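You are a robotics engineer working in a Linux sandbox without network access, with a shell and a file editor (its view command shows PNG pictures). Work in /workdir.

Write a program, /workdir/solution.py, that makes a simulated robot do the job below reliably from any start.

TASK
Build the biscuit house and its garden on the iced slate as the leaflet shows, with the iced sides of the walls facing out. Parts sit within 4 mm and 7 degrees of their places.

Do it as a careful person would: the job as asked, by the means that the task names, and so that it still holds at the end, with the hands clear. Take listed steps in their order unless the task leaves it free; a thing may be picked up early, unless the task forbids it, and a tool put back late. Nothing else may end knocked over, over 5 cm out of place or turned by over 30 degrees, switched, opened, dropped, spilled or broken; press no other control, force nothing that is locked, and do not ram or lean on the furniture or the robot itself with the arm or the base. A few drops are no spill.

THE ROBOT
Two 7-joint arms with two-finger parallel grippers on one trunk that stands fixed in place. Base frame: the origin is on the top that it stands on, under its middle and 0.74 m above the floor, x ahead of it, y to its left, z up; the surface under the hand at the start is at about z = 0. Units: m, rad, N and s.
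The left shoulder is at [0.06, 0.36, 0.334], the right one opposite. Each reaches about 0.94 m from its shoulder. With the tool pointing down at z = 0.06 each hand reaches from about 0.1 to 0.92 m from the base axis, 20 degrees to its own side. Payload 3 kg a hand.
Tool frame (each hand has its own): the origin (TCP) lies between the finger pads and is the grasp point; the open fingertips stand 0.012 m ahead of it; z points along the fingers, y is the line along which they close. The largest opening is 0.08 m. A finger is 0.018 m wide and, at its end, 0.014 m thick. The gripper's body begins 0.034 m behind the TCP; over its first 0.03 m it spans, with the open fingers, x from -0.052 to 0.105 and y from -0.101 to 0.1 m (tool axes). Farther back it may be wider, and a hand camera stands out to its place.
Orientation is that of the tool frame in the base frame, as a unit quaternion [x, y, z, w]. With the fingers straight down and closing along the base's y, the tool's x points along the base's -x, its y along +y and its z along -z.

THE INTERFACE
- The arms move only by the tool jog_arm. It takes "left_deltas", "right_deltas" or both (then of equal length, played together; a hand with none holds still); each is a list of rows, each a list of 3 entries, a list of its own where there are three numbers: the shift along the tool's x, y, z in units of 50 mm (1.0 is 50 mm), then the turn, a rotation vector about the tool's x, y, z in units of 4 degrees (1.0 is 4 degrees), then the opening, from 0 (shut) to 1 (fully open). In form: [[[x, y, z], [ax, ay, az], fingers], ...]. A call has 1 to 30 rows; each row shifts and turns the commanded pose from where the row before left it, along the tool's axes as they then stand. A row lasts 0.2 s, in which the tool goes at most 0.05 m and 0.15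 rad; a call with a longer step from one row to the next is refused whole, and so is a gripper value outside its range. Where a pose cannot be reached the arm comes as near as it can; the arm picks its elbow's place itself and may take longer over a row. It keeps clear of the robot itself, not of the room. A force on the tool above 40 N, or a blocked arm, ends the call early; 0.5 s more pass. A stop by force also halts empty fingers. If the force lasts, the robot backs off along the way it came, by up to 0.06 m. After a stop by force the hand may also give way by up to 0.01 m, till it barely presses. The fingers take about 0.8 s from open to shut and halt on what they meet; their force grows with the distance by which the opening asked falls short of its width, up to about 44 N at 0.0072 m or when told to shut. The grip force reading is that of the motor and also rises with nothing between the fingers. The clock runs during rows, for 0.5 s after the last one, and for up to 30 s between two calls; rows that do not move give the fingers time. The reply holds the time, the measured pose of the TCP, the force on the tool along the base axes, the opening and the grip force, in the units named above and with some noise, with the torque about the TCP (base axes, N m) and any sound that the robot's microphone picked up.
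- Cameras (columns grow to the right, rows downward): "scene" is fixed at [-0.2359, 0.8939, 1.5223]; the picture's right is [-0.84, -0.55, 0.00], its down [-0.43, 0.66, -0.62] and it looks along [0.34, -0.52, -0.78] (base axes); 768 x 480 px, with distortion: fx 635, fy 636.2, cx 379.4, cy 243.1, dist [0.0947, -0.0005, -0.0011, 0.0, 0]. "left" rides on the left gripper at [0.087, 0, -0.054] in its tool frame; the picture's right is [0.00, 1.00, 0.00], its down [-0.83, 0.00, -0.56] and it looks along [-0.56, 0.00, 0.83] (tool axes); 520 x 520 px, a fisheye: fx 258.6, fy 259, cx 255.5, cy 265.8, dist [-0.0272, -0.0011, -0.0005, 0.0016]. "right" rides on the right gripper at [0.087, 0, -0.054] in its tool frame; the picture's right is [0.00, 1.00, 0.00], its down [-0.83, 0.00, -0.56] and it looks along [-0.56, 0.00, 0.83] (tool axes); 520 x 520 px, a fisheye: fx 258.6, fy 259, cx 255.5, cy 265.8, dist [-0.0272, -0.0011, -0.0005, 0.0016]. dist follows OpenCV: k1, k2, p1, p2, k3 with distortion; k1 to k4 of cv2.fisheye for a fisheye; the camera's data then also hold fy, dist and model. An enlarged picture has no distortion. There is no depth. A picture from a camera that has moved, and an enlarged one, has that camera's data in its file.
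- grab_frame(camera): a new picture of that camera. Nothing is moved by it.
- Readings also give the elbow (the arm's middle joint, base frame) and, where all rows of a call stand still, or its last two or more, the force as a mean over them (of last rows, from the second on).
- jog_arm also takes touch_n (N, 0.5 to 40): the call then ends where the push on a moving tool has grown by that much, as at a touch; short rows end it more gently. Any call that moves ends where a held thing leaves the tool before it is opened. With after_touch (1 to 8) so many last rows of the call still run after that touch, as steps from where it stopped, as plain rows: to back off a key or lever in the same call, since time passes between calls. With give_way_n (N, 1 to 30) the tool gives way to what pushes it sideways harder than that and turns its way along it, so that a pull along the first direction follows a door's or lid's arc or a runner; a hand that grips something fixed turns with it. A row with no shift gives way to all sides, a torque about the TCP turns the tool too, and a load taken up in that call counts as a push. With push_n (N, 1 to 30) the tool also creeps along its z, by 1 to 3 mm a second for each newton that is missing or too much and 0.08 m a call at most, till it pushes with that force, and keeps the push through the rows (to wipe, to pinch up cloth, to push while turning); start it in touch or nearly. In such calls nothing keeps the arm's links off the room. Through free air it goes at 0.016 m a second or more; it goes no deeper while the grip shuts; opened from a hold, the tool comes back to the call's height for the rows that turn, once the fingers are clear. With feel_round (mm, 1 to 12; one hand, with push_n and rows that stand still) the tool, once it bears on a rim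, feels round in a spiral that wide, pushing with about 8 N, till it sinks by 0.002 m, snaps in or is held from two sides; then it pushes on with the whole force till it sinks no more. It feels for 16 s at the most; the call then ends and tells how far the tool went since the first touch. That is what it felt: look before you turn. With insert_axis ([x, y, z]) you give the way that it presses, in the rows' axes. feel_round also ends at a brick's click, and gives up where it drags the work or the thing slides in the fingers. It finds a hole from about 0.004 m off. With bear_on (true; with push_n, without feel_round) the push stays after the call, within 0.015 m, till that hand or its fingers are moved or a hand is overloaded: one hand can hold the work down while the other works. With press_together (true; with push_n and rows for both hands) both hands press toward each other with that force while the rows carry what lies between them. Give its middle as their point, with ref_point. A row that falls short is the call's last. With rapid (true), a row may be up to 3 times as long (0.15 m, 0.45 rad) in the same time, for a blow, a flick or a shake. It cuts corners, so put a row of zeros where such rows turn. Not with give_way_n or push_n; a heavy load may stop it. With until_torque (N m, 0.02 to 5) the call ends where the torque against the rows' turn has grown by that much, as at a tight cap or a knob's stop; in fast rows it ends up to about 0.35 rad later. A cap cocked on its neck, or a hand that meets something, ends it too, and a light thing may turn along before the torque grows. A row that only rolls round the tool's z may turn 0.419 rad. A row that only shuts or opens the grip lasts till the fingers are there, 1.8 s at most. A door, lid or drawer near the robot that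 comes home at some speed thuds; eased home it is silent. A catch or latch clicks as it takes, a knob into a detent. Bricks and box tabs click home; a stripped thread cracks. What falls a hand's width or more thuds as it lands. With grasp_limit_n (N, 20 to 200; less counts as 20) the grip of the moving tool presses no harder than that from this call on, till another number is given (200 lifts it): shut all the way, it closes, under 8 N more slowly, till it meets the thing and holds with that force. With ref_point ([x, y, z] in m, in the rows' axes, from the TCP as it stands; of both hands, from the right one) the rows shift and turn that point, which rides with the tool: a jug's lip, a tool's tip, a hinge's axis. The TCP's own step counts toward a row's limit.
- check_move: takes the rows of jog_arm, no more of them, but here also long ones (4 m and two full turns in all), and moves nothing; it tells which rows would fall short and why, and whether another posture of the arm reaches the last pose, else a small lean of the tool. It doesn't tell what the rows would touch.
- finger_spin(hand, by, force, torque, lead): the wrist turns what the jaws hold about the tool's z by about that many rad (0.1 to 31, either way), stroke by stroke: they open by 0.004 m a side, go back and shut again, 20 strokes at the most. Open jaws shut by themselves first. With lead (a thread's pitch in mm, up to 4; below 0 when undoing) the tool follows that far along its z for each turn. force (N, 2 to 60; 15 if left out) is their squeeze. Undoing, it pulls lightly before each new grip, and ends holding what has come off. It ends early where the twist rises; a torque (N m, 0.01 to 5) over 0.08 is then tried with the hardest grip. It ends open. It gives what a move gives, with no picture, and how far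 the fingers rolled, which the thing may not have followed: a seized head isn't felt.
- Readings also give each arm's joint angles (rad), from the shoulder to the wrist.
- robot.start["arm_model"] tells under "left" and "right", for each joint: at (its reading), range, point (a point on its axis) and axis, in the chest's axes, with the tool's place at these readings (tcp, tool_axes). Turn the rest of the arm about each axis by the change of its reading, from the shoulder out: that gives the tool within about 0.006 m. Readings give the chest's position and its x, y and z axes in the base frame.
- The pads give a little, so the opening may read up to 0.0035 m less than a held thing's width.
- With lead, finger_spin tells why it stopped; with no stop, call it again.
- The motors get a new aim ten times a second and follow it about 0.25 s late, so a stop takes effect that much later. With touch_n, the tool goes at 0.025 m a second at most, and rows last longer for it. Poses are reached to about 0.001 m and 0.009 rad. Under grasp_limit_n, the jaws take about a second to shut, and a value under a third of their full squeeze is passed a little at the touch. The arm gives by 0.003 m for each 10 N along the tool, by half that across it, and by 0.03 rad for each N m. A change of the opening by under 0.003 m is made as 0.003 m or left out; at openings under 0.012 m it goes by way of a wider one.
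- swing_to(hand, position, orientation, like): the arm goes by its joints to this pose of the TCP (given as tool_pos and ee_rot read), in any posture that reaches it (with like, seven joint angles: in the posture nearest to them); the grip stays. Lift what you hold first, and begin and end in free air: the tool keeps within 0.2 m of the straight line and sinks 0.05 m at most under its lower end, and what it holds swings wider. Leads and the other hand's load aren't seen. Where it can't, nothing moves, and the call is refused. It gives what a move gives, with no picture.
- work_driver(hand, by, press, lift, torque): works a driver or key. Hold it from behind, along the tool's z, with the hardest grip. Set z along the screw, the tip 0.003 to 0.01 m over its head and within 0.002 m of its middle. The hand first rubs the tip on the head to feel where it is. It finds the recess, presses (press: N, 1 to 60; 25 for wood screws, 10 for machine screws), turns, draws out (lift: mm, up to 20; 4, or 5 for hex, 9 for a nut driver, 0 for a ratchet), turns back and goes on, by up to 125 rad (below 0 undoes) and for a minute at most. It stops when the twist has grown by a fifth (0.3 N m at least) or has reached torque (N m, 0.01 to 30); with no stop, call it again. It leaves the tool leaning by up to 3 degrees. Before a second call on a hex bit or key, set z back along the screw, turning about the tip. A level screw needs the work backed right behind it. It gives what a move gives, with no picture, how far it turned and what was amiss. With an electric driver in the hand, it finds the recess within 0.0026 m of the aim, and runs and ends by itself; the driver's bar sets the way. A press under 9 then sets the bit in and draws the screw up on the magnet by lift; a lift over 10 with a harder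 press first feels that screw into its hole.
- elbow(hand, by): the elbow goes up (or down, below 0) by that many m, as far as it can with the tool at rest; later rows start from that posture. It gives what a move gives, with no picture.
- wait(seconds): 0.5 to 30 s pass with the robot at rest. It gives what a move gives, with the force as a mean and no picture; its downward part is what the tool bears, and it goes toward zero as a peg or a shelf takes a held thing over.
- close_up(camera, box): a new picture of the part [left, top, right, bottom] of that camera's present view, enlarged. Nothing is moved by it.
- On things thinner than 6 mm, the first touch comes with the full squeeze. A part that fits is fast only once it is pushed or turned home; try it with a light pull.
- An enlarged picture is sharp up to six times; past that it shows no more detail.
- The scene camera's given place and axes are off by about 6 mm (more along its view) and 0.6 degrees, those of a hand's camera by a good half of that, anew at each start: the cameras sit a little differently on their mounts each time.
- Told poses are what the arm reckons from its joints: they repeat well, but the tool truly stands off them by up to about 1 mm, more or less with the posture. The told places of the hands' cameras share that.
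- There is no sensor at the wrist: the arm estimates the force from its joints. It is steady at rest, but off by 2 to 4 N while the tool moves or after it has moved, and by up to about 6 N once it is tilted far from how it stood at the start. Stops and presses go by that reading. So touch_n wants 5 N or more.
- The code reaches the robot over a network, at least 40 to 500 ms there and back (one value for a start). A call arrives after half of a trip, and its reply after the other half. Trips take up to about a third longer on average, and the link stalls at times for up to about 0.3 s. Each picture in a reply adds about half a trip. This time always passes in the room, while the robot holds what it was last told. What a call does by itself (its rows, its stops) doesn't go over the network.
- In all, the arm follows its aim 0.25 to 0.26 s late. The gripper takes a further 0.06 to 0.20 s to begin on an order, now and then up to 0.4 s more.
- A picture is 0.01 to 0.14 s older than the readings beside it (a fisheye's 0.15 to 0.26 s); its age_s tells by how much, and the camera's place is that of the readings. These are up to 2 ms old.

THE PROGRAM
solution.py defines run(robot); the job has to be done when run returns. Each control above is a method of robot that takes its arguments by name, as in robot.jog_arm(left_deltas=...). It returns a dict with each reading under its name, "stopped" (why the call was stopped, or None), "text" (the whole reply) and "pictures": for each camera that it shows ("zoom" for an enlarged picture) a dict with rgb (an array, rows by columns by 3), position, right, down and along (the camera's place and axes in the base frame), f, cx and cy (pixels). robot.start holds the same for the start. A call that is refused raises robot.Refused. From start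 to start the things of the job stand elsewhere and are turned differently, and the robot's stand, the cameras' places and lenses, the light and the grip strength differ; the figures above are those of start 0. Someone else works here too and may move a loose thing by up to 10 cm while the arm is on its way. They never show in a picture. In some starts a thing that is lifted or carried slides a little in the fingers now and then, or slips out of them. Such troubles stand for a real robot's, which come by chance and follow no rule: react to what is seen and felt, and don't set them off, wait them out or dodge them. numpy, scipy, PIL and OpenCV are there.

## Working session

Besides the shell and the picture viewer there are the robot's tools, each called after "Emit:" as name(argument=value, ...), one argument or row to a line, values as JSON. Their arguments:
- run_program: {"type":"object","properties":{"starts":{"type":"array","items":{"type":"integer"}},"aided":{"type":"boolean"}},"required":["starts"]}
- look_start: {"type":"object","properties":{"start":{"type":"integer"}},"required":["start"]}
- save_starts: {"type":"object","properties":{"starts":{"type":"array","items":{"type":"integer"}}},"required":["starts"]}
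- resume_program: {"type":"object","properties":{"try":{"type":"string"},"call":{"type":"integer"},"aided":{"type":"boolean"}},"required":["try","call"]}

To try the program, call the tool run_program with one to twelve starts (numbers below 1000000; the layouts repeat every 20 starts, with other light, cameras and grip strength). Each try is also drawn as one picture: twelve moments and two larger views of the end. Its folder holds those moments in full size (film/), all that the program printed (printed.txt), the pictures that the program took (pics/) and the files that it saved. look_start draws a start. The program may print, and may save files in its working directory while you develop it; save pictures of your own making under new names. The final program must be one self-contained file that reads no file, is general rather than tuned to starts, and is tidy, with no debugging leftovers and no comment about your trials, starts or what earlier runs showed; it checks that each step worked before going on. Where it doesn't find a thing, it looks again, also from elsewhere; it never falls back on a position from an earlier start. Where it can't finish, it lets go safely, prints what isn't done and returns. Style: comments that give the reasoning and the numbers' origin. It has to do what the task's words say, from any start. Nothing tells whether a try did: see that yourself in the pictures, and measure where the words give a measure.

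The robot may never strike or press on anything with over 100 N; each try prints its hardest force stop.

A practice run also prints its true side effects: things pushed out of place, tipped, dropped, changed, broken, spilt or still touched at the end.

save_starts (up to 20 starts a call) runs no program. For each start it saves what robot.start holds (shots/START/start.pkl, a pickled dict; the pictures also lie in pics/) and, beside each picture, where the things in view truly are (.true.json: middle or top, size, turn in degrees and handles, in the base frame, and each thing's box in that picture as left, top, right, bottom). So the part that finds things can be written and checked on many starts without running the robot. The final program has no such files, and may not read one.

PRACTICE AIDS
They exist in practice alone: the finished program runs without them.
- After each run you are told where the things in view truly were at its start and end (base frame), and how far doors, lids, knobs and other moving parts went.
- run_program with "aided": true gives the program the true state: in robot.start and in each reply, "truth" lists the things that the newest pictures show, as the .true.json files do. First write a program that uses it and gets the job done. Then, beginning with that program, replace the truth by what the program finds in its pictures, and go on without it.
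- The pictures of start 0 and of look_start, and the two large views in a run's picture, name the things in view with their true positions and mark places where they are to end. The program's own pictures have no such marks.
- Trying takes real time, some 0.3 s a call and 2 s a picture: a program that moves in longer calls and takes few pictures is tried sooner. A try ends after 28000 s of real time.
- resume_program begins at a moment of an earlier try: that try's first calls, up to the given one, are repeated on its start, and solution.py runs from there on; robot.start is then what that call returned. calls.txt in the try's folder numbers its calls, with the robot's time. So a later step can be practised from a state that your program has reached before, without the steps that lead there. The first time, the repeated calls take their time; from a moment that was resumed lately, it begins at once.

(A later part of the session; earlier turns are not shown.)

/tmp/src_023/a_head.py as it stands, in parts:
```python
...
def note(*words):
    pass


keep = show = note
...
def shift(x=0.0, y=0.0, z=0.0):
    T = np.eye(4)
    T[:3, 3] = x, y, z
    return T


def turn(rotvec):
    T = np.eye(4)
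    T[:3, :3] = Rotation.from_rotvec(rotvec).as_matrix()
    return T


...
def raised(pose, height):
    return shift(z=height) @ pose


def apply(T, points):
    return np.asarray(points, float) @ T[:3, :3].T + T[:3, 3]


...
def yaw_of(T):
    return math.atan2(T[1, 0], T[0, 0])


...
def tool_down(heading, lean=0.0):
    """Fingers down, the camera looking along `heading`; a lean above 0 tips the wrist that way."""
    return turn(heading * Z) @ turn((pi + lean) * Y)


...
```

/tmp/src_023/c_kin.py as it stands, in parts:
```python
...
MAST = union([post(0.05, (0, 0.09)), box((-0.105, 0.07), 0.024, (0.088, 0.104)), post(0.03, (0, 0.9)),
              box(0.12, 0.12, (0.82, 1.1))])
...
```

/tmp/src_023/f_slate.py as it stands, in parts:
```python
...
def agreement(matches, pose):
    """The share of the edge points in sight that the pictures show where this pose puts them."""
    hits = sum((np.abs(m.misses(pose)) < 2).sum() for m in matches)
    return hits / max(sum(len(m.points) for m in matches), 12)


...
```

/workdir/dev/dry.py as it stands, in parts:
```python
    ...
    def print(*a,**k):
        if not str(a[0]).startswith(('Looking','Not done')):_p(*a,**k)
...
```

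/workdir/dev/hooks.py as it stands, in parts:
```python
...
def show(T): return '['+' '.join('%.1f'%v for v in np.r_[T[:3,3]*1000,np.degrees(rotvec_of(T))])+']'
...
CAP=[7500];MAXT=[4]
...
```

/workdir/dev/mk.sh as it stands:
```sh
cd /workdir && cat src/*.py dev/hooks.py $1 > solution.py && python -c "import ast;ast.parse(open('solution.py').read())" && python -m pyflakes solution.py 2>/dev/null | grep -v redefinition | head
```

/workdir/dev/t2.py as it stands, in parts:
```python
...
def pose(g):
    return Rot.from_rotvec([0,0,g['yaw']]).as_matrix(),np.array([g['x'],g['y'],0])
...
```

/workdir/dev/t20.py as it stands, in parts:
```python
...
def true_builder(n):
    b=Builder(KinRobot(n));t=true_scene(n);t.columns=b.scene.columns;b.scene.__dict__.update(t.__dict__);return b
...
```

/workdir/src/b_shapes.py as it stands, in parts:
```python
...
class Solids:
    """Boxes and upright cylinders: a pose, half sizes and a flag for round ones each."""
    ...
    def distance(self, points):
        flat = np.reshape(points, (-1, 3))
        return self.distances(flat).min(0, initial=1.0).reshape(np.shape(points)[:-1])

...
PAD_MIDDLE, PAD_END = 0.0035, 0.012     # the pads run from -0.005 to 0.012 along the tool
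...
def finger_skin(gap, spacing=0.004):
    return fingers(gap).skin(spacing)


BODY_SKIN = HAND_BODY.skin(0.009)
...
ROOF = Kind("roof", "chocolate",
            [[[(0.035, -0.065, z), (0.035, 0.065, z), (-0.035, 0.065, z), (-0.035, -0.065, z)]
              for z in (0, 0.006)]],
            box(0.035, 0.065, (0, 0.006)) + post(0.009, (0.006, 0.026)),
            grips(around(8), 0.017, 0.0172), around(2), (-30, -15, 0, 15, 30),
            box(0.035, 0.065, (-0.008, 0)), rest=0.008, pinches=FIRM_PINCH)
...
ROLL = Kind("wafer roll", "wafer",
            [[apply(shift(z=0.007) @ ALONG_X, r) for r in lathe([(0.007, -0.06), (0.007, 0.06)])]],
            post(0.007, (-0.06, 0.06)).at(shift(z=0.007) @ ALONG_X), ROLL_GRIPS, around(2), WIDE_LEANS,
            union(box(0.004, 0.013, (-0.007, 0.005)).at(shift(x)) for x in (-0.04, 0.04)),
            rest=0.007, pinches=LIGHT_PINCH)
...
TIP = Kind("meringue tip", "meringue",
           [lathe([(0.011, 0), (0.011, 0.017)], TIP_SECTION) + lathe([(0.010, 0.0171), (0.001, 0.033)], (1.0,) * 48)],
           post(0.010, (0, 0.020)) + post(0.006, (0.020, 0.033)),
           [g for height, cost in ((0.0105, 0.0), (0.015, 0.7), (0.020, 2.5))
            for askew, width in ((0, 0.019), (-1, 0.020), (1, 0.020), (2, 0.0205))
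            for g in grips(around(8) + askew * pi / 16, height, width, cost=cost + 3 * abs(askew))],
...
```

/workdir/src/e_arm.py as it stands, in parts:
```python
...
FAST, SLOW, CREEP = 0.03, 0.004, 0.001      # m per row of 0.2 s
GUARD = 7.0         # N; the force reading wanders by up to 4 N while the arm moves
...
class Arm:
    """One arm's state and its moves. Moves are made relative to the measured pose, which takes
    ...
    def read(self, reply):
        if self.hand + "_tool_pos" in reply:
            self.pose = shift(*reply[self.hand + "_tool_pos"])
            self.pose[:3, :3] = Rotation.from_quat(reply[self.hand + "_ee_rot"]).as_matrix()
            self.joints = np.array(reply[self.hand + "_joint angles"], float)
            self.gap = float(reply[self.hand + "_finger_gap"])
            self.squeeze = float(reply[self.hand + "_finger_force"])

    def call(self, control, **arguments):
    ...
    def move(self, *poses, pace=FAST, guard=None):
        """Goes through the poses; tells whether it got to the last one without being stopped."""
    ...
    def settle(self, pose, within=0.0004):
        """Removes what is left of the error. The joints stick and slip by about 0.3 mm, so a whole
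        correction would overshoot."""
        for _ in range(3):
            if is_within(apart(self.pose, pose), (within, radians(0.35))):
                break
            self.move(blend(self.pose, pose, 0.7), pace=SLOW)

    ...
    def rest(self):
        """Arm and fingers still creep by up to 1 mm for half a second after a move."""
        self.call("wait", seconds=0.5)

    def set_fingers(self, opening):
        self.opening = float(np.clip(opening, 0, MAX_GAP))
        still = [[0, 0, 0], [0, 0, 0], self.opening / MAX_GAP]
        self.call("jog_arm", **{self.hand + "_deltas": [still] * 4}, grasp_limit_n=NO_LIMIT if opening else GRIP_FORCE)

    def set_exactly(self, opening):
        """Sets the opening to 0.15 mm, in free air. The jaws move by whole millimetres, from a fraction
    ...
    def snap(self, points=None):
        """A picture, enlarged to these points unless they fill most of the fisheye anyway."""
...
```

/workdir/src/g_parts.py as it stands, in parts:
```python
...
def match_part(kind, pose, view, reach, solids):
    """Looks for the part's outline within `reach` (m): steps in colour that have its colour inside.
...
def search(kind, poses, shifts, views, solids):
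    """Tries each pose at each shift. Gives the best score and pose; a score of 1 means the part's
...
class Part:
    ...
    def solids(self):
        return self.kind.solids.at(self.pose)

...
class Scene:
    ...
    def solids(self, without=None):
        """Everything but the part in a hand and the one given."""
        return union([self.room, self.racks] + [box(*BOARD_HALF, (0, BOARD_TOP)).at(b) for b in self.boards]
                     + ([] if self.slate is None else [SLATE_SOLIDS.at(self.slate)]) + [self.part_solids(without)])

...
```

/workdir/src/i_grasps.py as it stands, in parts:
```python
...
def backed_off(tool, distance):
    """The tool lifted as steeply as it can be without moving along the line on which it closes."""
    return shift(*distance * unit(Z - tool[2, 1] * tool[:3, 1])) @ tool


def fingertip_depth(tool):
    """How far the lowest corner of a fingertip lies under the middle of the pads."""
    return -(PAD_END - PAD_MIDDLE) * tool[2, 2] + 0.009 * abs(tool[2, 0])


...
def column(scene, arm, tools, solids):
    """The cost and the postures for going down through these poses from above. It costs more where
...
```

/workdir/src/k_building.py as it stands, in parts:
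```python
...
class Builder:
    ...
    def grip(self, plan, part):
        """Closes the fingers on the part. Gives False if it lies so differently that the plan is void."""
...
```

```bash
cd /workdir; cat > /tmp/d.py <<'E'
__name__='x';exec(open('/workdir/dev/t20.py').read())
for n in map(int,sys.argv[2:]):
    b=true_builder(n);s=b.scene
    for pl in b.places[:6]:
        p=next(p for p in s.parts if p.kind is pl.kind and not p.place);p.pose=s.slate@pl.pose;p.place=pl;pl.part=p
    part=next(p for p in s.parts if p.kind is ROLL);F=s.solids()+MAST
    print(n,part.pose[:3,3],np.degrees(yaw_of(part.pose)))
    x=float(sys.argv[1])
    for h in (0,pi):
      for lean in range(-60,61,10):
        o=[]
        for tilt in (0,8,12,16):
            G=shift(x,0,.007)@turn(radians(tilt)*X)@shift(z=.005)@tool_down(h,radians(lean));G=backed_off(G,fingertip_depth(tool_down(0,radians(lean)))-.0085)@shift(z=-PAD_MIDDLE)
            T=part.pose@G;E=s.slate@b.places[6].way[-1]@G;B=apply(T,BODY_SKIN);S=s.solids(part)
            o.append('c%3.0f b%3.0f f%3.0f pb%3.0f'%tuple(1000*x for x in (s.columns.distance(B).min(),(S+part.solids).distance(B).min(),S.distance(apply(T,finger_skin(.02))).min(),S.distance(apply(E,BODY_SKIN)).min()))+' k%4.1f |'%column(s,b.arms[0],[backed_off(T,.06),T],F)[0])
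        print('%d %3d'%(h,lean),*o)
E
export OMP_NUM_THREADS=1; python /tmp/d.py 0.024 8; sed -n '/def self_clearance/,/^$/p;/^MAST/p;/^RADII/p' src/c_kin.py
```

```text
8 [0.259 0.395 0.017] 89.99999999999999
0 -60 c-11 b-38 f  7 pb  1 k inf | c -8 b-40 f  6 pb  1 k inf | c -6 b-40 f  5 pb -0 k inf | c -4 b-40 f  3 pb -2 k inf |
0 -50 c-11 b-20 f  8 pb -3 k inf | c -7 b-21 f  7 pb -1 k inf | c -4 b-22 f  5 pb -2 k inf | c -1 b-22 f  3 pb -3 k inf |
0 -40 c-11 b -5 f  7 pb  5 k inf | c -5 b -5 f  6 pb  4 k inf | c -2 b -5 f  5 pb  3 k inf | c  1 b -5 f  3 pb  3 k inf |
0 -30 c-11 b  9 f  6 pb 18 k inf | c -4 b  1 f  5 pb 17 k inf | c  0 b  1 f  4 pb 16 k inf | c  4 b -0 f  3 pb 16 k inf |
0 -20 c-11 b 17 f  5 pb 32 k inf | c -2 b  7 f  3 pb 31 k inf | c  2 b  3 f  2 pb 30 k inf | c  6 b  1 f  1 pb 29 k inf |
0 -10 c-10 b 22 f  2 pb 44 k inf | c -0 b 13 f  2 pb 38 k inf | c  4 b 10 f  2 pb 36 k inf | c  8 b  7 f  2 pb 33 k inf |
0   0 c -7 b 25 f  3 pb 47 k inf | c  3 b 15 f  3 pb 41 k inf | c  7 b 11 f  3 pb 38 k inf | c 11 b  7 f  3 pb 36 k inf |
0  10 c -3 b 21 f  4 pb 45 k inf | c  6 b 12 f  4 pb 44 k inf | c 10 b  8 f  4 pb 44 k inf | c 14 b  4 f  3 pb 41 k inf |
0  20 c  1 b 17 f  6 pb 40 k inf | c  9 b  7 f  5 pb 39 k inf | c 13 b  3 f  5 pb 39 k inf | c 18 b -0 f  3 pb 38 k inf |
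0  30 c  5 b 11 f  7 pb 35 k inf | c 13 b  1 f  6 pb 34 k inf | c 17 b  1 f  5 pb 33 k inf | c 22 b -1 f  3 pb 33 k 0.9 |
0  40 c 10 b  4 f  7 pb 28 k inf | c 17 b -1 f  6 pb 27 k 1.3 | c 21 b  0 f  5 pb 27 k 0.9 | c 25 b -1 f  3 pb 26 k 0.5 |
0  50 c 14 b  0 f  7 pb 21 k 1.6 | c 20 b -1 f  6 pb 20 k 0.9 | c 24 b -0 f  5 pb 19 k 0.5 | c 29 b -1 f  3 pb 19 k 0.3 |
0  60 c 18 b -3 f  6 pb 13 k 1.1 | c 24 b -2 f  5 pb 12 k 0.6 | c 28 b -2 f  4 pb 12 k 0.4 | c 32 b -5 f  3 pb 11 k 0.3 |
3 -60 c 18 b-38 f  6 pb-21 k 1.2 | c 24 b-40 f  5 pb-21 k 0.6 | c 28 b-40 f  4 pb-21 k 0.4 | c 32 b-40 f  3 pb-21 k 0.3 |
3 -50 c 14 b-20 f  7 pb-14 k 1.6 | c 20 b-21 f  6 pb-13 k 0.9 | c 24 b-22 f  5 pb-13 k 0.6 | c 29 b-22 f  3 pb-13 k 0.3 |
3 -40 c 10 b  0 f  7 pb  6 k inf | c 17 b -2 f  6 pb  4 k 1.3 | c 21 b -3 f  5 pb  3 k 0.9 | c 25 b -3 f  3 pb  2 k 0.6 |
3 -30 c  5 b 11 f  7 pb 26 k inf | c 13 b  1 f  6 pb 24 k inf | c 17 b  1 f  5 pb 23 k inf | c 22 b -1 f  3 pb 22 k 0.9 |
3 -20 c  1 b 17 f  6 pb 40 k inf | c  9 b  7 f  5 pb 39 k inf | c 13 b  3 f  5 pb 39 k inf | c 18 b -0 f  3 pb 38 k inf |
3 -10 c -3 b 21 f  4 pb 45 k inf | c  6 b 12 f  4 pb 44 k inf | c 10 b  8 f  4 pb 44 k inf | c 14 b  4 f  3 pb 41 k inf |
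3   0 c -7 b 25 f  3 pb 47 k inf | c  3 b 15 f  3 pb 41 k inf | c  7 b 11 f  3 pb 38 k inf | c 11 b  7 f  3 pb 36 k inf |
3  10 c-10 b 22 f  2 pb 44 k inf | c -0 b 13 f  2 pb 38 k inf | c  4 b 10 f  2 pb 36 k inf | c  8 b  7 f  2 pb 33 k inf |
3  20 c-11 b 17 f  5 pb 38 k inf | c -2 b  7 f  3 pb 35 k inf | c  2 b  3 f  2 pb 32 k inf | c  6 b  1 f  1 pb 29 k inf |
3  30 c-11 b 11 f  6 pb 27 k inf | c -4 b  1 f  5 pb 26 k inf | c  0 b  1 f  4 pb 26 k inf | c  4 b -0 f  3 pb 25 k inf |
3  40 c-11 b  3 f  7 pb 16 k inf | c -5 b -1 f  6 pb 15 k inf | c -2 b  0 f  5 pb 14 k inf | c  1 b -2 f  3 pb 14 k inf |
3  50 c-11 b -3 f  8 pb  4 k inf | c -7 b -2 f  7 pb  4 k inf | c -4 b -2 f  5 pb  3 k inf | c -1 b -2 f  3 pb  2 k inf |
3  60 c-11 b -3 f  7 pb -1 k inf | c -8 b -3 f  6 pb -3 k inf | c -6 b -4 f  5 pb -2 k inf | c -4 b -5 f  3 pb -3 k inf |
RADII = LINK_SPHERES[:, 4]
MAST = union([post(0.05, (0, 0.09)), box((-0.105, 0.07), 0.024, (0.088, 0.104)), post(0.03, (0, 0.9)),
    def self_clearance(self, tools, spheres):
        """How far hand and wrist stay from the same arm's column, upper arm and forearm."""
        skin = COARSE_BODY_SKIN @ np.swapaxes(tools[:, :3, :3], 1, 2) + tools[:, None, :3, 3]
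        return np.min([gap_between(skin, 0.0, spheres[:, TRUNK_LINKS], RADII[TRUNK_LINKS]),
                       gap_between(skin, 0.0, spheres[:, FOREARM_LINKS], RADII[FOREARM_LINKS]),
                       gap_between(spheres[:, WRIST_LINKS], RADII[WRIST_LINKS, None],
                                   spheres[:, TRUNK_LINKS], RADII[TRUNK_LINKS])], 0)
```

```bash
cd /workdir; cat > dev/p11.py <<'E'

START=int(os.getcwd().split('start')[-1].split('_')[0])
CAP[0]=2400
class Done(Trouble):pass
CUR=[None,0]
def g(self): return '%.1f %.1f'%(1000*self.gap,self.squeeze)
def true(self,name):
    r=self.call('grab_frame',camera=self.hand)
    t=r['truth'];t=t.get('things',t) if isinstance(t,dict) else t
    if isinstance(t,dict): t=sum((v if isinstance(v,list) else v.get('things',[]) for v in t.values()),[])
    x=[x for x in t if x['name']==name]
    return x and x[0]['centre']
_pinch=Arm.pinch
def roof(self,os_):
    for i in range(8):
        self.set_fingers(os_[0]);a=g(self);self.rest();b=g(self)
        if i==0:
            T=self.pose.copy();self.move(raised(T,.03),pace=SLOW);self.move(raised(T,.05),raised(T,.03));b+=' up '+g(self)+str(true(self,'biscuit roof'));self.move(T,pace=SLOW)
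        note('X roof',a,'|',b);self.set_fingers(os_[0]+0.012)
    self.move(backed_off(self.pose,0.06));raise Done()
def trial(self,T,aim,tag):
    part=CUR[0]
    self.move(backed_off(T,0.06));self.set_exactly(aim+0.007);self.move(backed_off(T,0.02));self.settle(backed_off(T,0.02),0.0007);self.move(T,pace=SLOW,guard=GUARD)
    _pinch(self,[aim+0.002,aim+0.001,aim]);a=g(self);S=self.pose.copy();G=inv(S)@part.pose
    def look():
        v=self.snap(apply(self.pose@G,part.kind.mesh.points));keep('x',part.kind,self.pose@G,[v],Solids())
        t=true(self,'wafer roll') if part.kind is ROLL else None
        return '%.2f'%agreement([match_part(part.kind,self.pose@G,v,0.001,Solids())],self.pose@G),t and round(1000*(t[2]-0.024-(self.pose[2,3]-S[2,3])),1)
    self.move(raised(S,0.008),pace=SLOW);t1=look()
    self.move(raised(S,0.014),raised(S,0.008),raised(S,0.014),raised(S,0.008));self.call('wait',seconds=25)
    note('X',part.kind.name,tag,'%.1f'%(1000*aim),a,'|',g(self),t1,look())
    self.move(S,pace=CREEP);self.set_fingers(aim+0.007)
def pinch(self,os_):
    part=CUR[0];T=self.pose.copy()
    if part.kind is ROOF: roof(self,os_)
    if part.kind is ROLL:
        for d,p in((8,.3),(8,.5),(6,.5),(3.5,.5),(8,.5),(8,.7)): trial(self,backed_off(T,(3.5-d)/1000),0.014-p/1000,d)
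    else:
        for p in (.5,.5,.2,.7): trial(self,T,os_[-1]+0.0005-p/1000,'')
    self.move(backed_off(self.pose,0.06));raise Done()
Arm.pinch=pinch
def build(self):
    for kind in (ROLL,TIP,ROOF):
        try:
            part=CUR[0]=next(p for p in self.scene.parts if p.kind is kind)
            for _ in range(3):
                plan=self.plan(part,next(p for p in self.places if p.kind is part.kind).way) or self.plan(part,[inv(self.scene.slate)@raised(part.pose,h) for h in (0.03,0.02,0.01)])
                note('PLAN',part.kind.name,plan.arm.hand,round(plan.cost,1),plan.width,show(plan.grasp))
                self.grip(plan,part)
        except Done:pass
        except Exception as e:note('FAILED',repr(e))
Builder.build=build
Builder.finish=lambda self:None
E
sh dev/mk.sh dev/p11.py
```

```text
(no output)
```

Emit:
run_program(
  starts=[63,77,61,68,71],
  aided=true,
)

```text
start 63: the program ran to its end; ended at 472 s after 265 calls; force stops 0; side effects: none; picture: runs/029_start63/film.png
truly, at the start (base frame, m): iced slate middle [0.344, 0.045, 0.014], turned -92.0 degrees; door gable middle [0.393, 0.395, 0.054], turned -92.0 degrees; biscuit wall middle [0.388, 0.266, 0.036], turned -92.0 degrees; biscuit roof middle [0.42, -0.165, 0.031], turned -90.0 degrees; biscuit fence middle [0.324, 0.434, 0.026], turned -92.0 degrees; round window gable middle [0.458, 0.393, 0.054], turned -92.0 degrees; biscuit wall middle [0.453, 0.264, 0.036], turned -92.0 degrees; biscuit roof middle [0.42, -0.26, 0.031], turned -90.0 degrees; biscuit fence middle [0.321, 0.354, 0.026], turned -92.0 degrees; wafer roll middle [0.256, 0.393, 0.024], turned -2.0 degrees; sugar snowman middle [0.351, 0.31, 0.034], turned -4.0 degrees; chocolate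 stick middle [0.46, -0.345, 0.046], turned -90.0 degrees; large star biscuit middle [0.281, -0.138, 0.016], turned -73.0 degrees; medium star biscuit middle [0.28, -0.293, 0.016], turned -90.0 degrees; small star biscuit middle [0.28, -0.232, 0.016], turned -90.0 degrees; tiny star biscuit middle [0.26, -0.351, 0.016], turned -147.0 degrees
truly, at the end (base frame, m): iced slate middle [0.344, 0.045, 0.014], turned -92.0 degrees; door gable middle [0.393, 0.395, 0.054], turned -92.0 degrees; biscuit wall middle [0.388, 0.266, 0.036], turned -92.0 degrees; biscuit roof middle [0.42, -0.165, 0.031], turned -90.0 degrees; biscuit fence middle [0.324, 0.434, 0.026], turned -92.0 degrees; round window gable middle [0.458, 0.393, 0.054], turned -92.0 degrees; biscuit wall middle [0.453, 0.264, 0.036], turned -92.0 degrees; biscuit roof middle [0.42, -0.26, 0.031], turned -90.0 degrees; biscuit fence middle [0.321, 0.354, 0.026], turned -92.0 degrees; wafer roll middle [0.256, 0.393, 0.024], turned -2.0 degrees; sugar snowman middle [0.351, 0.31, 0.034], turned -4.0 degrees; chocolate stick middle [0.46, -0.345, 0.046], turned -90.0 degrees; large star biscuit middle [0.281, -0.138, 0.016], turned -73.0 degrees; medium star biscuit middle [0.28, -0.293, 0.016], turned -90.0 degrees; small star biscuit middle [0.28, -0.232, 0.016], turned -90.0 degrees; tiny star biscuit middle [0.26, -0.351, 0.016], turned -147.0 degrees

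start 77: the program ran to its end; ended at 766 s after 414 calls; force stops 0; side effects: none; picture: runs/029_start77/film.png
truly, at the start (base frame, m): iced slate middle [0.281, -0.042, 0.014], turned -168.0 degrees; door gable middle [0.345, 0.302, 0.054], turned -90.0 degrees; biscuit wall middle [0.345, 0.173, 0.036], turned -90.0 degrees; biscuit roof middle [0.37, -0.265, 0.031], turned -90.0 degrees; biscuit fence middle [0.275, 0.338, 0.026], turned -90.0 degrees; round window gable middle [0.41, 0.302, 0.054], turned -90.0 degrees; biscuit wall middle [0.41, 0.173, 0.036], turned -90.0 degrees; biscuit roof middle [0.37, -0.36, 0.031], turned -90.0 degrees; biscuit fence middle [0.275, 0.258, 0.026], turned -90.0 degrees; wafer roll middle [0.209, 0.295, 0.024], turned 0.0 degrees; sugar snowman middle [0.153, 0.225, 0.024], turned 91.0 degrees; chocolate stick middle [0.41, -0.445, 0.046], turned -90.0 degrees; large star biscuit middle [0.233, -0.23, 0.016], turned -114.0 degrees; medium star biscuit middle [0.23, -0.393, 0.016], turned -90.0 degrees; small star biscuit middle [0.23, -0.332, 0.016], turned -90.0 degrees; tiny star biscuit middle [0.23, -0.45, 0.016], turned -90.0 degrees
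truly, at the end (base frame, m): iced slate middle [0.281, -0.042, 0.014], turned -168.0 degrees; biscuit roof middle [0.37, -0.265, 0.031], turned -90.0 degrees; biscuit fence middle [0.275, 0.338, 0.026], turned -90.0 degrees; biscuit roof middle [0.37, -0.36, 0.031], turned -90.0 degrees; biscuit fence middle [0.275, 0.258, 0.026], turned -90.0 degrees; wafer roll middle [0.21, 0.295, 0.024], turned 0.0 degrees; sugar snowman middle [0.153, 0.225, 0.024], turned 91.0 degrees; chocolate stick middle [0.41, -0.445, 0.046], turned -90.0 degrees; large star biscuit middle [0.233, -0.23, 0.016], turned -114.0 degrees; medium star biscuit middle [0.23, -0.393, 0.016], turned -90.0 degrees; small star biscuit middle [0.23, -0.332, 0.016], turned -90.0 degrees; tiny star biscuit middle [0.23, -0.45, 0.016], turned -90.0 degrees; meringue tip middle [0.272, -0.45, 0.027], turned 115.0 degrees; roof board middle [0.31, -0.35, 0.012], turned -90.0 degrees; indigo napkin middle [0.562, -0.385, 0.017], its own corners [[0.551, -0.383, 0.001], [0.544, -0.484, 0.001], [0.581, -0.338, 0.025], [0.579, -0.257, 0.001]], 25% lying open; bamboo basket middle [0.565, -0.1, 0.043], turned -90.0 degrees

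start 61: the program ran to its end; ended at 813 s after 415 calls; force stops 0; side effects: none; picture: runs/029_start61/film.png
truly, at the start (base frame, m): iced slate middle [0.332, -0.046, 0.014], turned -100.0 degrees; door gable middle [0.395, 0.302, 0.054], turned -90.0 degrees; biscuit wall middle [0.395, 0.173, 0.036], turned -90.0 degrees; biscuit roof middle [0.42, -0.265, 0.031], turned -90.0 degrees; biscuit fence middle [0.325, 0.338, 0.026], turned -90.0 degrees; round window gable middle [0.46, 0.302, 0.054], turned -90.0 degrees; biscuit wall middle [0.46, 0.173, 0.036], turned -90.0 degrees; biscuit roof middle [0.42, -0.36, 0.031], turned -90.0 degrees; biscuit fence middle [0.325, 0.258, 0.026], turned -90.0 degrees; wafer roll middle [0.259, 0.295, 0.024], turned 0.0 degrees; sugar snowman middle [0.16, 0.254, 0.024], turned 111.0 degrees; chocolate stick middle [0.46, -0.445, 0.046], turned -90.0 degrees; large star biscuit middle [0.395, -0.449, 0.016], turned -169.0 degrees; medium star biscuit middle [0.238, -0.528, 0.006], turned 179.0 degrees; small star biscuit middle [0.258, -0.34, 0.016], turned 176.0 degrees; tiny star biscuit middle [0.28, -0.45, 0.016], turned -90.0 degrees
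truly, at the end (base frame, m): iced slate middle [0.332, -0.046, 0.014], turned -100.0 degrees; door gable middle [0.395, 0.302, 0.054], turned -90.0 degrees; biscuit wall middle [0.395, 0.173, 0.036], turned -90.0 degrees; biscuit roof middle [0.42, -0.265, 0.031], turned -90.0 degrees; biscuit fence middle [0.325, 0.338, 0.026], turned -90.0 degrees; round window gable middle [0.46, 0.302, 0.054], turned -90.0 degrees; biscuit wall middle [0.46, 0.173, 0.036], turned -90.0 degrees; biscuit roof middle [0.42, -0.36, 0.031], turned -90.0 degrees; biscuit fence middle [0.325, 0.258, 0.026], turned -90.0 degrees; wafer roll middle [0.26, 0.294, 0.024], turned 0.0 degrees; sugar snowman middle [0.16, 0.254, 0.024], turned 111.0 degrees; chocolate stick middle [0.46, -0.445, 0.046], turned -90.0 degrees; large star biscuit middle [0.395, -0.449, 0.016], turned -169.0 degrees; medium star biscuit middle [0.238, -0.528, 0.006], turned 179.0 degrees; small star biscuit middle [0.258, -0.34, 0.016], turned 176.0 degrees; tiny star biscuit middle [0.28, -0.45, 0.016], turned -90.0 degrees

start 68: the program ran to its end; ended at 813 s after 346 calls; force stops 0; side effects: none; picture: runs/029_start68/film.png
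truly, at the start (base frame, m): iced slate middle [0.359, 0.054, 0.014], turned -100.0 degrees; door gable middle [0.395, 0.402, 0.054], turned -90.0 degrees; biscuit wall middle [0.395, 0.273, 0.036], turned -90.0 degrees; biscuit roof middle [0.42, -0.165, 0.031], turned -90.0 degrees; biscuit fence middle [0.325, 0.438, 0.026], turned -90.0 degrees; round window gable middle [0.46, 0.402, 0.054], turned -90.0 degrees; biscuit wall middle [0.46, 0.273, 0.036], turned -90.0 degrees; biscuit roof middle [0.42, -0.26, 0.031], turned -90.0 degrees; biscuit fence middle [0.325, 0.358, 0.026], turned -90.0 degrees; wafer roll middle [0.259, 0.395, 0.024], turned 0.0 degrees; sugar snowman middle [0.319, 0.26, 0.034], turned -177.0 degrees; chocolate stick middle [0.46, -0.345, 0.046], turned -90.0 degrees; large star biscuit middle [0.304, -0.154, 0.016], turned 167.0 degrees; medium star biscuit middle [0.212, -0.448, 0.006], turned -43.0 degrees; small star biscuit middle [0.28, -0.232, 0.016], turned -90.0 degrees; tiny star biscuit middle [0.269, -0.347, 0.016], turned -123.0 degrees
truly, at the end (base frame, m): iced slate middle [0.359, 0.054, 0.014], turned -100.0 degrees; door gable middle [0.394, 0.402, 0.054], turned -90.0 degrees; biscuit wall middle [0.394, 0.273, 0.036], turned -90.0 degrees; biscuit roof middle [0.42, -0.165, 0.031], turned -90.0 degrees; biscuit fence middle [0.324, 0.438, 0.026], turned -90.0 degrees; round window gable middle [0.459, 0.402, 0.054], turned -90.0 degrees; biscuit wall middle [0.459, 0.273, 0.036], turned -90.0 degrees; biscuit roof middle [0.42, -0.26, 0.031], turned -90.0 degrees; biscuit fence middle [0.324, 0.358, 0.026], turned -90.0 degrees; wafer roll middle [0.259, 0.394, 0.024], turned 0.0 degrees; sugar snowman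 middle [0.319, 0.26, 0.034], turned -177.0 degrees; chocolate stick middle [0.46, -0.345, 0.046], turned -90.0 degrees; large star biscuit middle [0.304, -0.154, 0.016], turned 167.0 degrees; medium star biscuit middle [0.212, -0.448, 0.006], turned -43.0 degrees; small star biscuit middle [0.28, -0.232, 0.016], turned -90.0 degrees; tiny star biscuit middle [0.269, -0.347, 0.016], turned -123.0 degrees

start 71: the program ran to its end; ended at 632 s after 315 calls; force stops 0; side effects: none; picture: runs/029_start71/film.png
truly, at the start (base frame, m): iced slate middle [0.282, -0.049, 0.014], turned 145.0 degrees; door gable middle [0.395, 0.302, 0.054], turned -90.0 degrees; biscuit wall middle [0.395, 0.173, 0.036], turned -90.0 degrees; biscuit roof middle [0.42, -0.265, 0.031], turned -90.0 degrees; biscuit fence middle [0.325, 0.338, 0.026], turned -90.0 degrees; round window gable middle [0.46, 0.302, 0.054], turned -90.0 degrees; biscuit wall middle [0.46, 0.173, 0.036], turned -90.0 degrees; biscuit roof middle [0.42, -0.36, 0.031], turned -90.0 degrees; biscuit fence middle [0.325, 0.258, 0.026], turned -90.0 degrees; wafer roll middle [0.259, 0.295, 0.024], turned 0.0 degrees; chocolate stick middle [0.46, -0.445, 0.046], turned -90.0 degrees; large star biscuit middle [0.252, -0.259, 0.016], turned -5.0 degrees; medium star biscuit middle [0.266, -0.463, 0.016], turned -103.0 degrees; small star biscuit middle [0.28, -0.332, 0.016], turned -90.0 degrees; tiny star biscuit middle [0.272, -0.532, 0.006], turned -6.0 degrees; meringue tip middle [0.447, -0.517, 0.01], turned -149.0 degrees
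truly, at the end (base frame, m): iced slate middle [0.282, -0.049, 0.014], turned 145.0 degrees; door gable middle [0.395, 0.302, 0.054], turned -90.0 degrees; biscuit wall middle [0.395, 0.173, 0.036], turned -90.0 degrees; biscuit roof middle [0.42, -0.265, 0.031], turned -90.0 degrees; biscuit fence middle [0.325, 0.338, 0.026], turned -90.0 degrees; round window gable middle [0.46, 0.302, 0.054], turned -90.0 degrees; biscuit wall middle [0.46, 0.173, 0.036], turned -90.0 degrees; biscuit roof middle [0.42, -0.36, 0.031], turned -90.0 degrees; biscuit fence middle [0.325, 0.258, 0.026], turned -90.0 degrees; wafer roll middle [0.259, 0.294, 0.024], turned 0.0 degrees; sugar snowman middle [0.196, 0.194, 0.024], turned -134.0 degrees; chocolate stick middle [0.46, -0.445, 0.046], turned -90.0 degrees; large star biscuit middle [0.252, -0.259, 0.016], turned -5.0 degrees; medium star biscuit middle [0.266, -0.463, 0.016], turned -103.0 degrees; small star biscuit middle [0.28, -0.332, 0.016], turned -90.0 degrees; tiny star biscuit middle [0.272, -0.532, 0.006], turned -6.0 degrees
```

```bash
cd /workdir; for s in 61 63 68 71 77; do echo == $s; grep -E " X |PLAN|FAILED" runs/029_start$s/log.txt | awk '/X roof/{n++; if(n>2&&n<8)next}1' | cut -c1-110; grep exact runs/029_start$s/log.txt | awk '{printf "%s ",$3}'; done
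```

```text
== 61
  56 PLAN wafer roll left 3.7 0.014 [-26.2 0.0 18.5 169.1 -0.0 61.6]
 100 X wafer roll 8 13.7 13.8 0.1 | 13.8 0.2 ('0.80', np.float64(0.3)) ('0.85', np.float64(-0.4))
 124 X wafer roll 8 13.5 13.8 0.2 | 13.8 0.8 ('0.80', np.float64(-0.3)) ('0.88', np.float64(0.4))
 179 X wafer roll 6 13.5 13.8 0.3 | 13.8 0.1 ('0.91', np.float64(-0.8)) ('0.76', np.float64(-1.9))
 205 X wafer roll 3.5 13.5 13.8 0.8 | 13.8 0.6 ('0.92', np.float64(-0.7)) ('0.90', np.float64(-0.9))
 229 X wafer roll 8 13.5 13.8 0.6 | 13.8 0.9 ('0.71', np.float64(0.2)) ('0.79', np.float64(0.1))
 310 X wafer roll 8 13.3 13.8 1.4 | 13.8 1.5 ('0.21', np.float64(0.4)) ('0.19', np.float64(0.3))
 313 PLAN meringue tip right 1.3 0.019 [1.2 0.0 16.4 0.0 -160.0 -0.0]
 364 FAILED Trouble("the fingers can't be set finely enough")
 364 PLAN roof right 0.5 0.0172 [1.7 0.0 23.4 -0.0 -150.0 0.0]
 415 FAILED Trouble("the fingers can't be set finely enough")
0 4 0 8 1 0 16 == 63
  56 PLAN wafer roll left 6.6 0.0137 [57.2 -1.6 18.4 3.6 -139.7 -9.8]
 159 FAILED Trouble("the fingers can't be set finely enough")
 159 PLAN meringue tip left 0.9 0.019 [0.6 -0.0 15.4 -0.0 -170.0 -0.0]
 212 FAILED Trouble("the fingers can't be set finely enough")
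 212 PLAN roof right 0.4 0.0172 [0.9 0.0 22.4 0.0 -165.0 0.0]
 265 FAILED Trouble("the fingers can't be set finely enough")
== 68
  62 PLAN wafer roll left 6.6 0.0137 [57.2 -1.6 18.4 3.6 -139.7 -9.8]
 102 X wafer roll 8 13.7 14.0 0.3 | 14.0 0.5 ('0.57', np.float64(-4.5)) ('0.58', np.float64(-5.6))
 128 X wafer roll 8 13.5 13.8 0.3 | 13.8 0.2 ('0.35', np.float64(-3.9)) ('0.29', np.float64(-4.1))
 155 X wafer roll 6 13.5 14.0 0.8 | 13.8 0.5 ('0.45', np.float64(-4.3)) ('0.44', np.float64(-4.7))
 185 X wafer roll 3.5 13.5 13.6 0.2 | 13.6 0.3 ('0.06', np.float64(-3.7)) ('0.29', np.float64(-4.8))
 209 X wafer roll 8 13.5 13.8 0.7 | 13.8 0.0 ('0.54', np.float64(-4.8)) ('0.51', np.float64(-4.9))
 241 X wafer roll 8 13.3 13.6 1.4 | 13.6 1.3 ('0.62', np.float64(-0.4)) ('0.66', np.float64(-0.7))
 244 PLAN meringue tip right 1.3 0.019 [1.8 -0.0 16.9 -0.0 -150.0 -0.0]
 295 FAILED Trouble("the fingers can't be set finely enough")
 295 PLAN roof right 0.5 0.0172 [0.6 -0.6 22.4 -63.5 -153.3 -8.4]
 346 FAILED Trouble("the fingers can't be set finely enough")
0 3 0 1 2 0 3 == 71
  56 PLAN wafer roll left 3.8 0.014 [-26.2 0.0 18.5 169.1 -0.0 61.6]
  90 X wafer roll 8 13.7 13.6 1.2 | 13.6 0.6 ('0.82', np.float64(-1.1)) ('0.84', np.float64(-0.9))
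 113 X wafer roll 8 13.5 13.6 0.5 | 13.6 0.8 ('0.90', np.float64(-0.1)) ('0.90', np.float64(0.6))
 139 X wafer roll 6 13.5 13.6 0.5 | 13.6 0.5 ('0.51', np.float64(-2.6)) ('0.33', np.float64(-2.1))
 164 X wafer roll 3.5 13.5 13.6 0.9 | 13.6 1.5 ('0.32', np.float64(-0.1)) ('0.64', np.float64(-0.2))
 187 X wafer roll 8 13.5 13.6 1.6 | 13.6 1.6 ('0.84', np.float64(0.6)) ('0.72', np.float64(-0.2))
 210 X wafer roll 8 13.3 13.6 1.0 | 13.6 0.8 ('0.82', np.float64(0.0)) ('0.84', np.float64(0.1))
 213 PLAN meringue tip right 7.3 0.019 [6.0 0.0 18.5 -103.2 0.0 147.4]
 264 FAILED Trouble("the fingers can't be set finely enough")
 264 PLAN roof right 0.5 0.0172 [-0.6 -0.6 22.4 -159.8 -66.2 -21.0]
 315 FAILED Trouble("the fingers can't be set finely enough")
0 0 0 1 0 0 0 == 77
  56 PLAN wafer roll left 6.8 0.0137 [-57.2 -1.6 18.4 -162.0 4.1 -59.0]
 161 X wafer roll 8 13.7 14.0 0.1 | 14.0 0.6 ('0.44', np.float64(-4.8)) ('0.28', np.float64(-5.0))
 206 X wafer roll 8 13.5 14.0 0.9 | 13.6 0.5 ('0.45', np.float64(-4.8)) ('0.45', np.float64(-5.0))
 234 X wafer roll 6 13.5 13.6 0.2 | 13.6 0.4 ('0.15', np.float64(-4.4)) ('0.12', np.float64(-5.1))
 263 X wafer roll 3.5 13.5 13.6 0.8 | 13.6 1.2 ('0.15', np.float64(-5.0)) ('0.25', np.float64(-4.4))
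 292 X wafer roll 8 13.5 14.0 0.7 | 14.0 0.8 ('0.11', np.float64(-4.9)) ('0.28', np.float64(-5.8))
 316 X wafer roll 8 13.3 13.6 1.0 | 13.6 0.8 ('0.08', np.float64(-4.4)) ('0.23', np.float64(-4.9))
 319 PLAN meringue tip right 1.6 0.019 [1.8 0.0 16.9 0.0 -150.0 0.0]
 370 FAILED Trouble("the fingers can't be set finely enough")
 370 PLAN roof left 0.7 0.0172 [0.9 -0.0 22.4 -178.5 0.0 23.5]
 391 X roof 17.1 8.5 | 17.1 9.0 up 17.1 8.4[0.37, -0.265, 0.031]
 394 X roof 17.1 8.6 | 17.1 8.4
 412 X roof 17.5 8.3 | 17.1 8.5
18 0 8 2 1 2 0 0 
```

```bash
cd /workdir; cat > /tmp/g.py <<'E'
import sys,re
for run,a,b in [('61',57,92),('61',130,172),('61',313,325),('63',57,100),('63',160,170),('77',57,150),('71',214,222)]:
    o=[]
    for l in open('/workdir/runs/029_start%s/trace.txt'%run):
        w=l.split()
        if a<=int(w[0])<=b:
            m=re.search(r'(None|\]) (0\.\d+) \[',l);o.append('%.1f'%(1000*float(m.group(2))))
    print(run,' '.join(o))
E
python /tmp/g.py
```

```text
Traceback (most recent call last):
  File "/tmp/g.py", line 7, in <module>
    m=re.search(r'(None|\]) (0\.\d+) \[',l);o.append('%.1f'%(1000*float(m.group(2))))
                                                                        ^^^^^^^
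AttributeError: 'NoneType' object has no attribute 'group'
```

```bash
cd /workdir; sed -i 's/;o.append(\(.*\))$/;m and o.append(\1)/' /tmp/g.py; python /tmp/g.py
```

```text
61 80.0 80.0 38.6 35.7 31.5 28.5 24.6 24.6 24.6 24.6 24.6 80.0 35.2 80.0 34.5 31.5 27.4 80.0 35.2 80.0 34.3 80.0 34.5 31.5 27.6 24.6 20.7 20.7 20.7 20.7 20.7 15.6 18.6 14.5 17.7
61 80.0 34.3 31.3 27.4 24.4 20.2 79.6 34.7 31.7 27.6 24.6 20.7 79.6 34.0 80.0 34.7 31.7 27.8 79.8 34.3 31.3 27.4 24.4 20.2 80.0 34.0 80.0 34.7 31.7 27.8 79.8 34.5 31.5 27.6 24.6 20.7 20.7 20.7 15.6 18.6 14.5 17.7 13.8
61 20.7 80.0 80.0 42.1 80.0 42.1 80.0 42.1 80.0 42.1 80.0 42.1 80.0
63 80.0 80.0 37.4 34.7 79.6 37.1 33.9 30.0 79.6 37.8 80.0 37.1 33.9 30.0 79.6 37.4 34.7 80.0 37.4 34.3 30.4 27.7 80.0 37.4 34.3 30.4 27.7 80.0 37.8 80.0 37.4 34.3 30.4 27.3 23.4 80.0 36.7 80.0 36.7 80.0 37.4 34.7 80.0 37.4
63 80.0 34.7 34.7 80.0 42.1 80.0 42.1 80.0 42.1 80.0 42.1
77 80.1 80.1 37.4 34.3 30.4 27.3 23.4 80.1 36.7 80.1 36.7 79.8 37.4 34.7 79.8 36.7 79.8 37.4 34.3 30.4 27.3 23.4 79.8 37.1 33.9 30.1 26.9 79.8 37.1 33.9 30.1 26.9 79.8 37.4 34.3 30.4 27.3 23.4 80.1 37.4 34.7 80.1 36.7 79.4 37.1 33.9 30.1 26.9 80.1 37.4 34.3 30.4 27.3 23.4 80.1 36.7 80.1 37.4 34.3 30.4 27.3 23.4 80.1 36.7 80.1 37.8 79.8 37.4 34.7 79.8 37.1 34.3 30.1 27.3 23.1 23.1 23.1 23.1 23.1 23.1 23.1 23.1 79.8 34.7 31.8 27.6 24.8 20.6 20.6 20.6 20.6 20.6 15.7
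71 80.1 80.1 42.0 80.1 42.0 80.1 42.0 80.1 42.0
```

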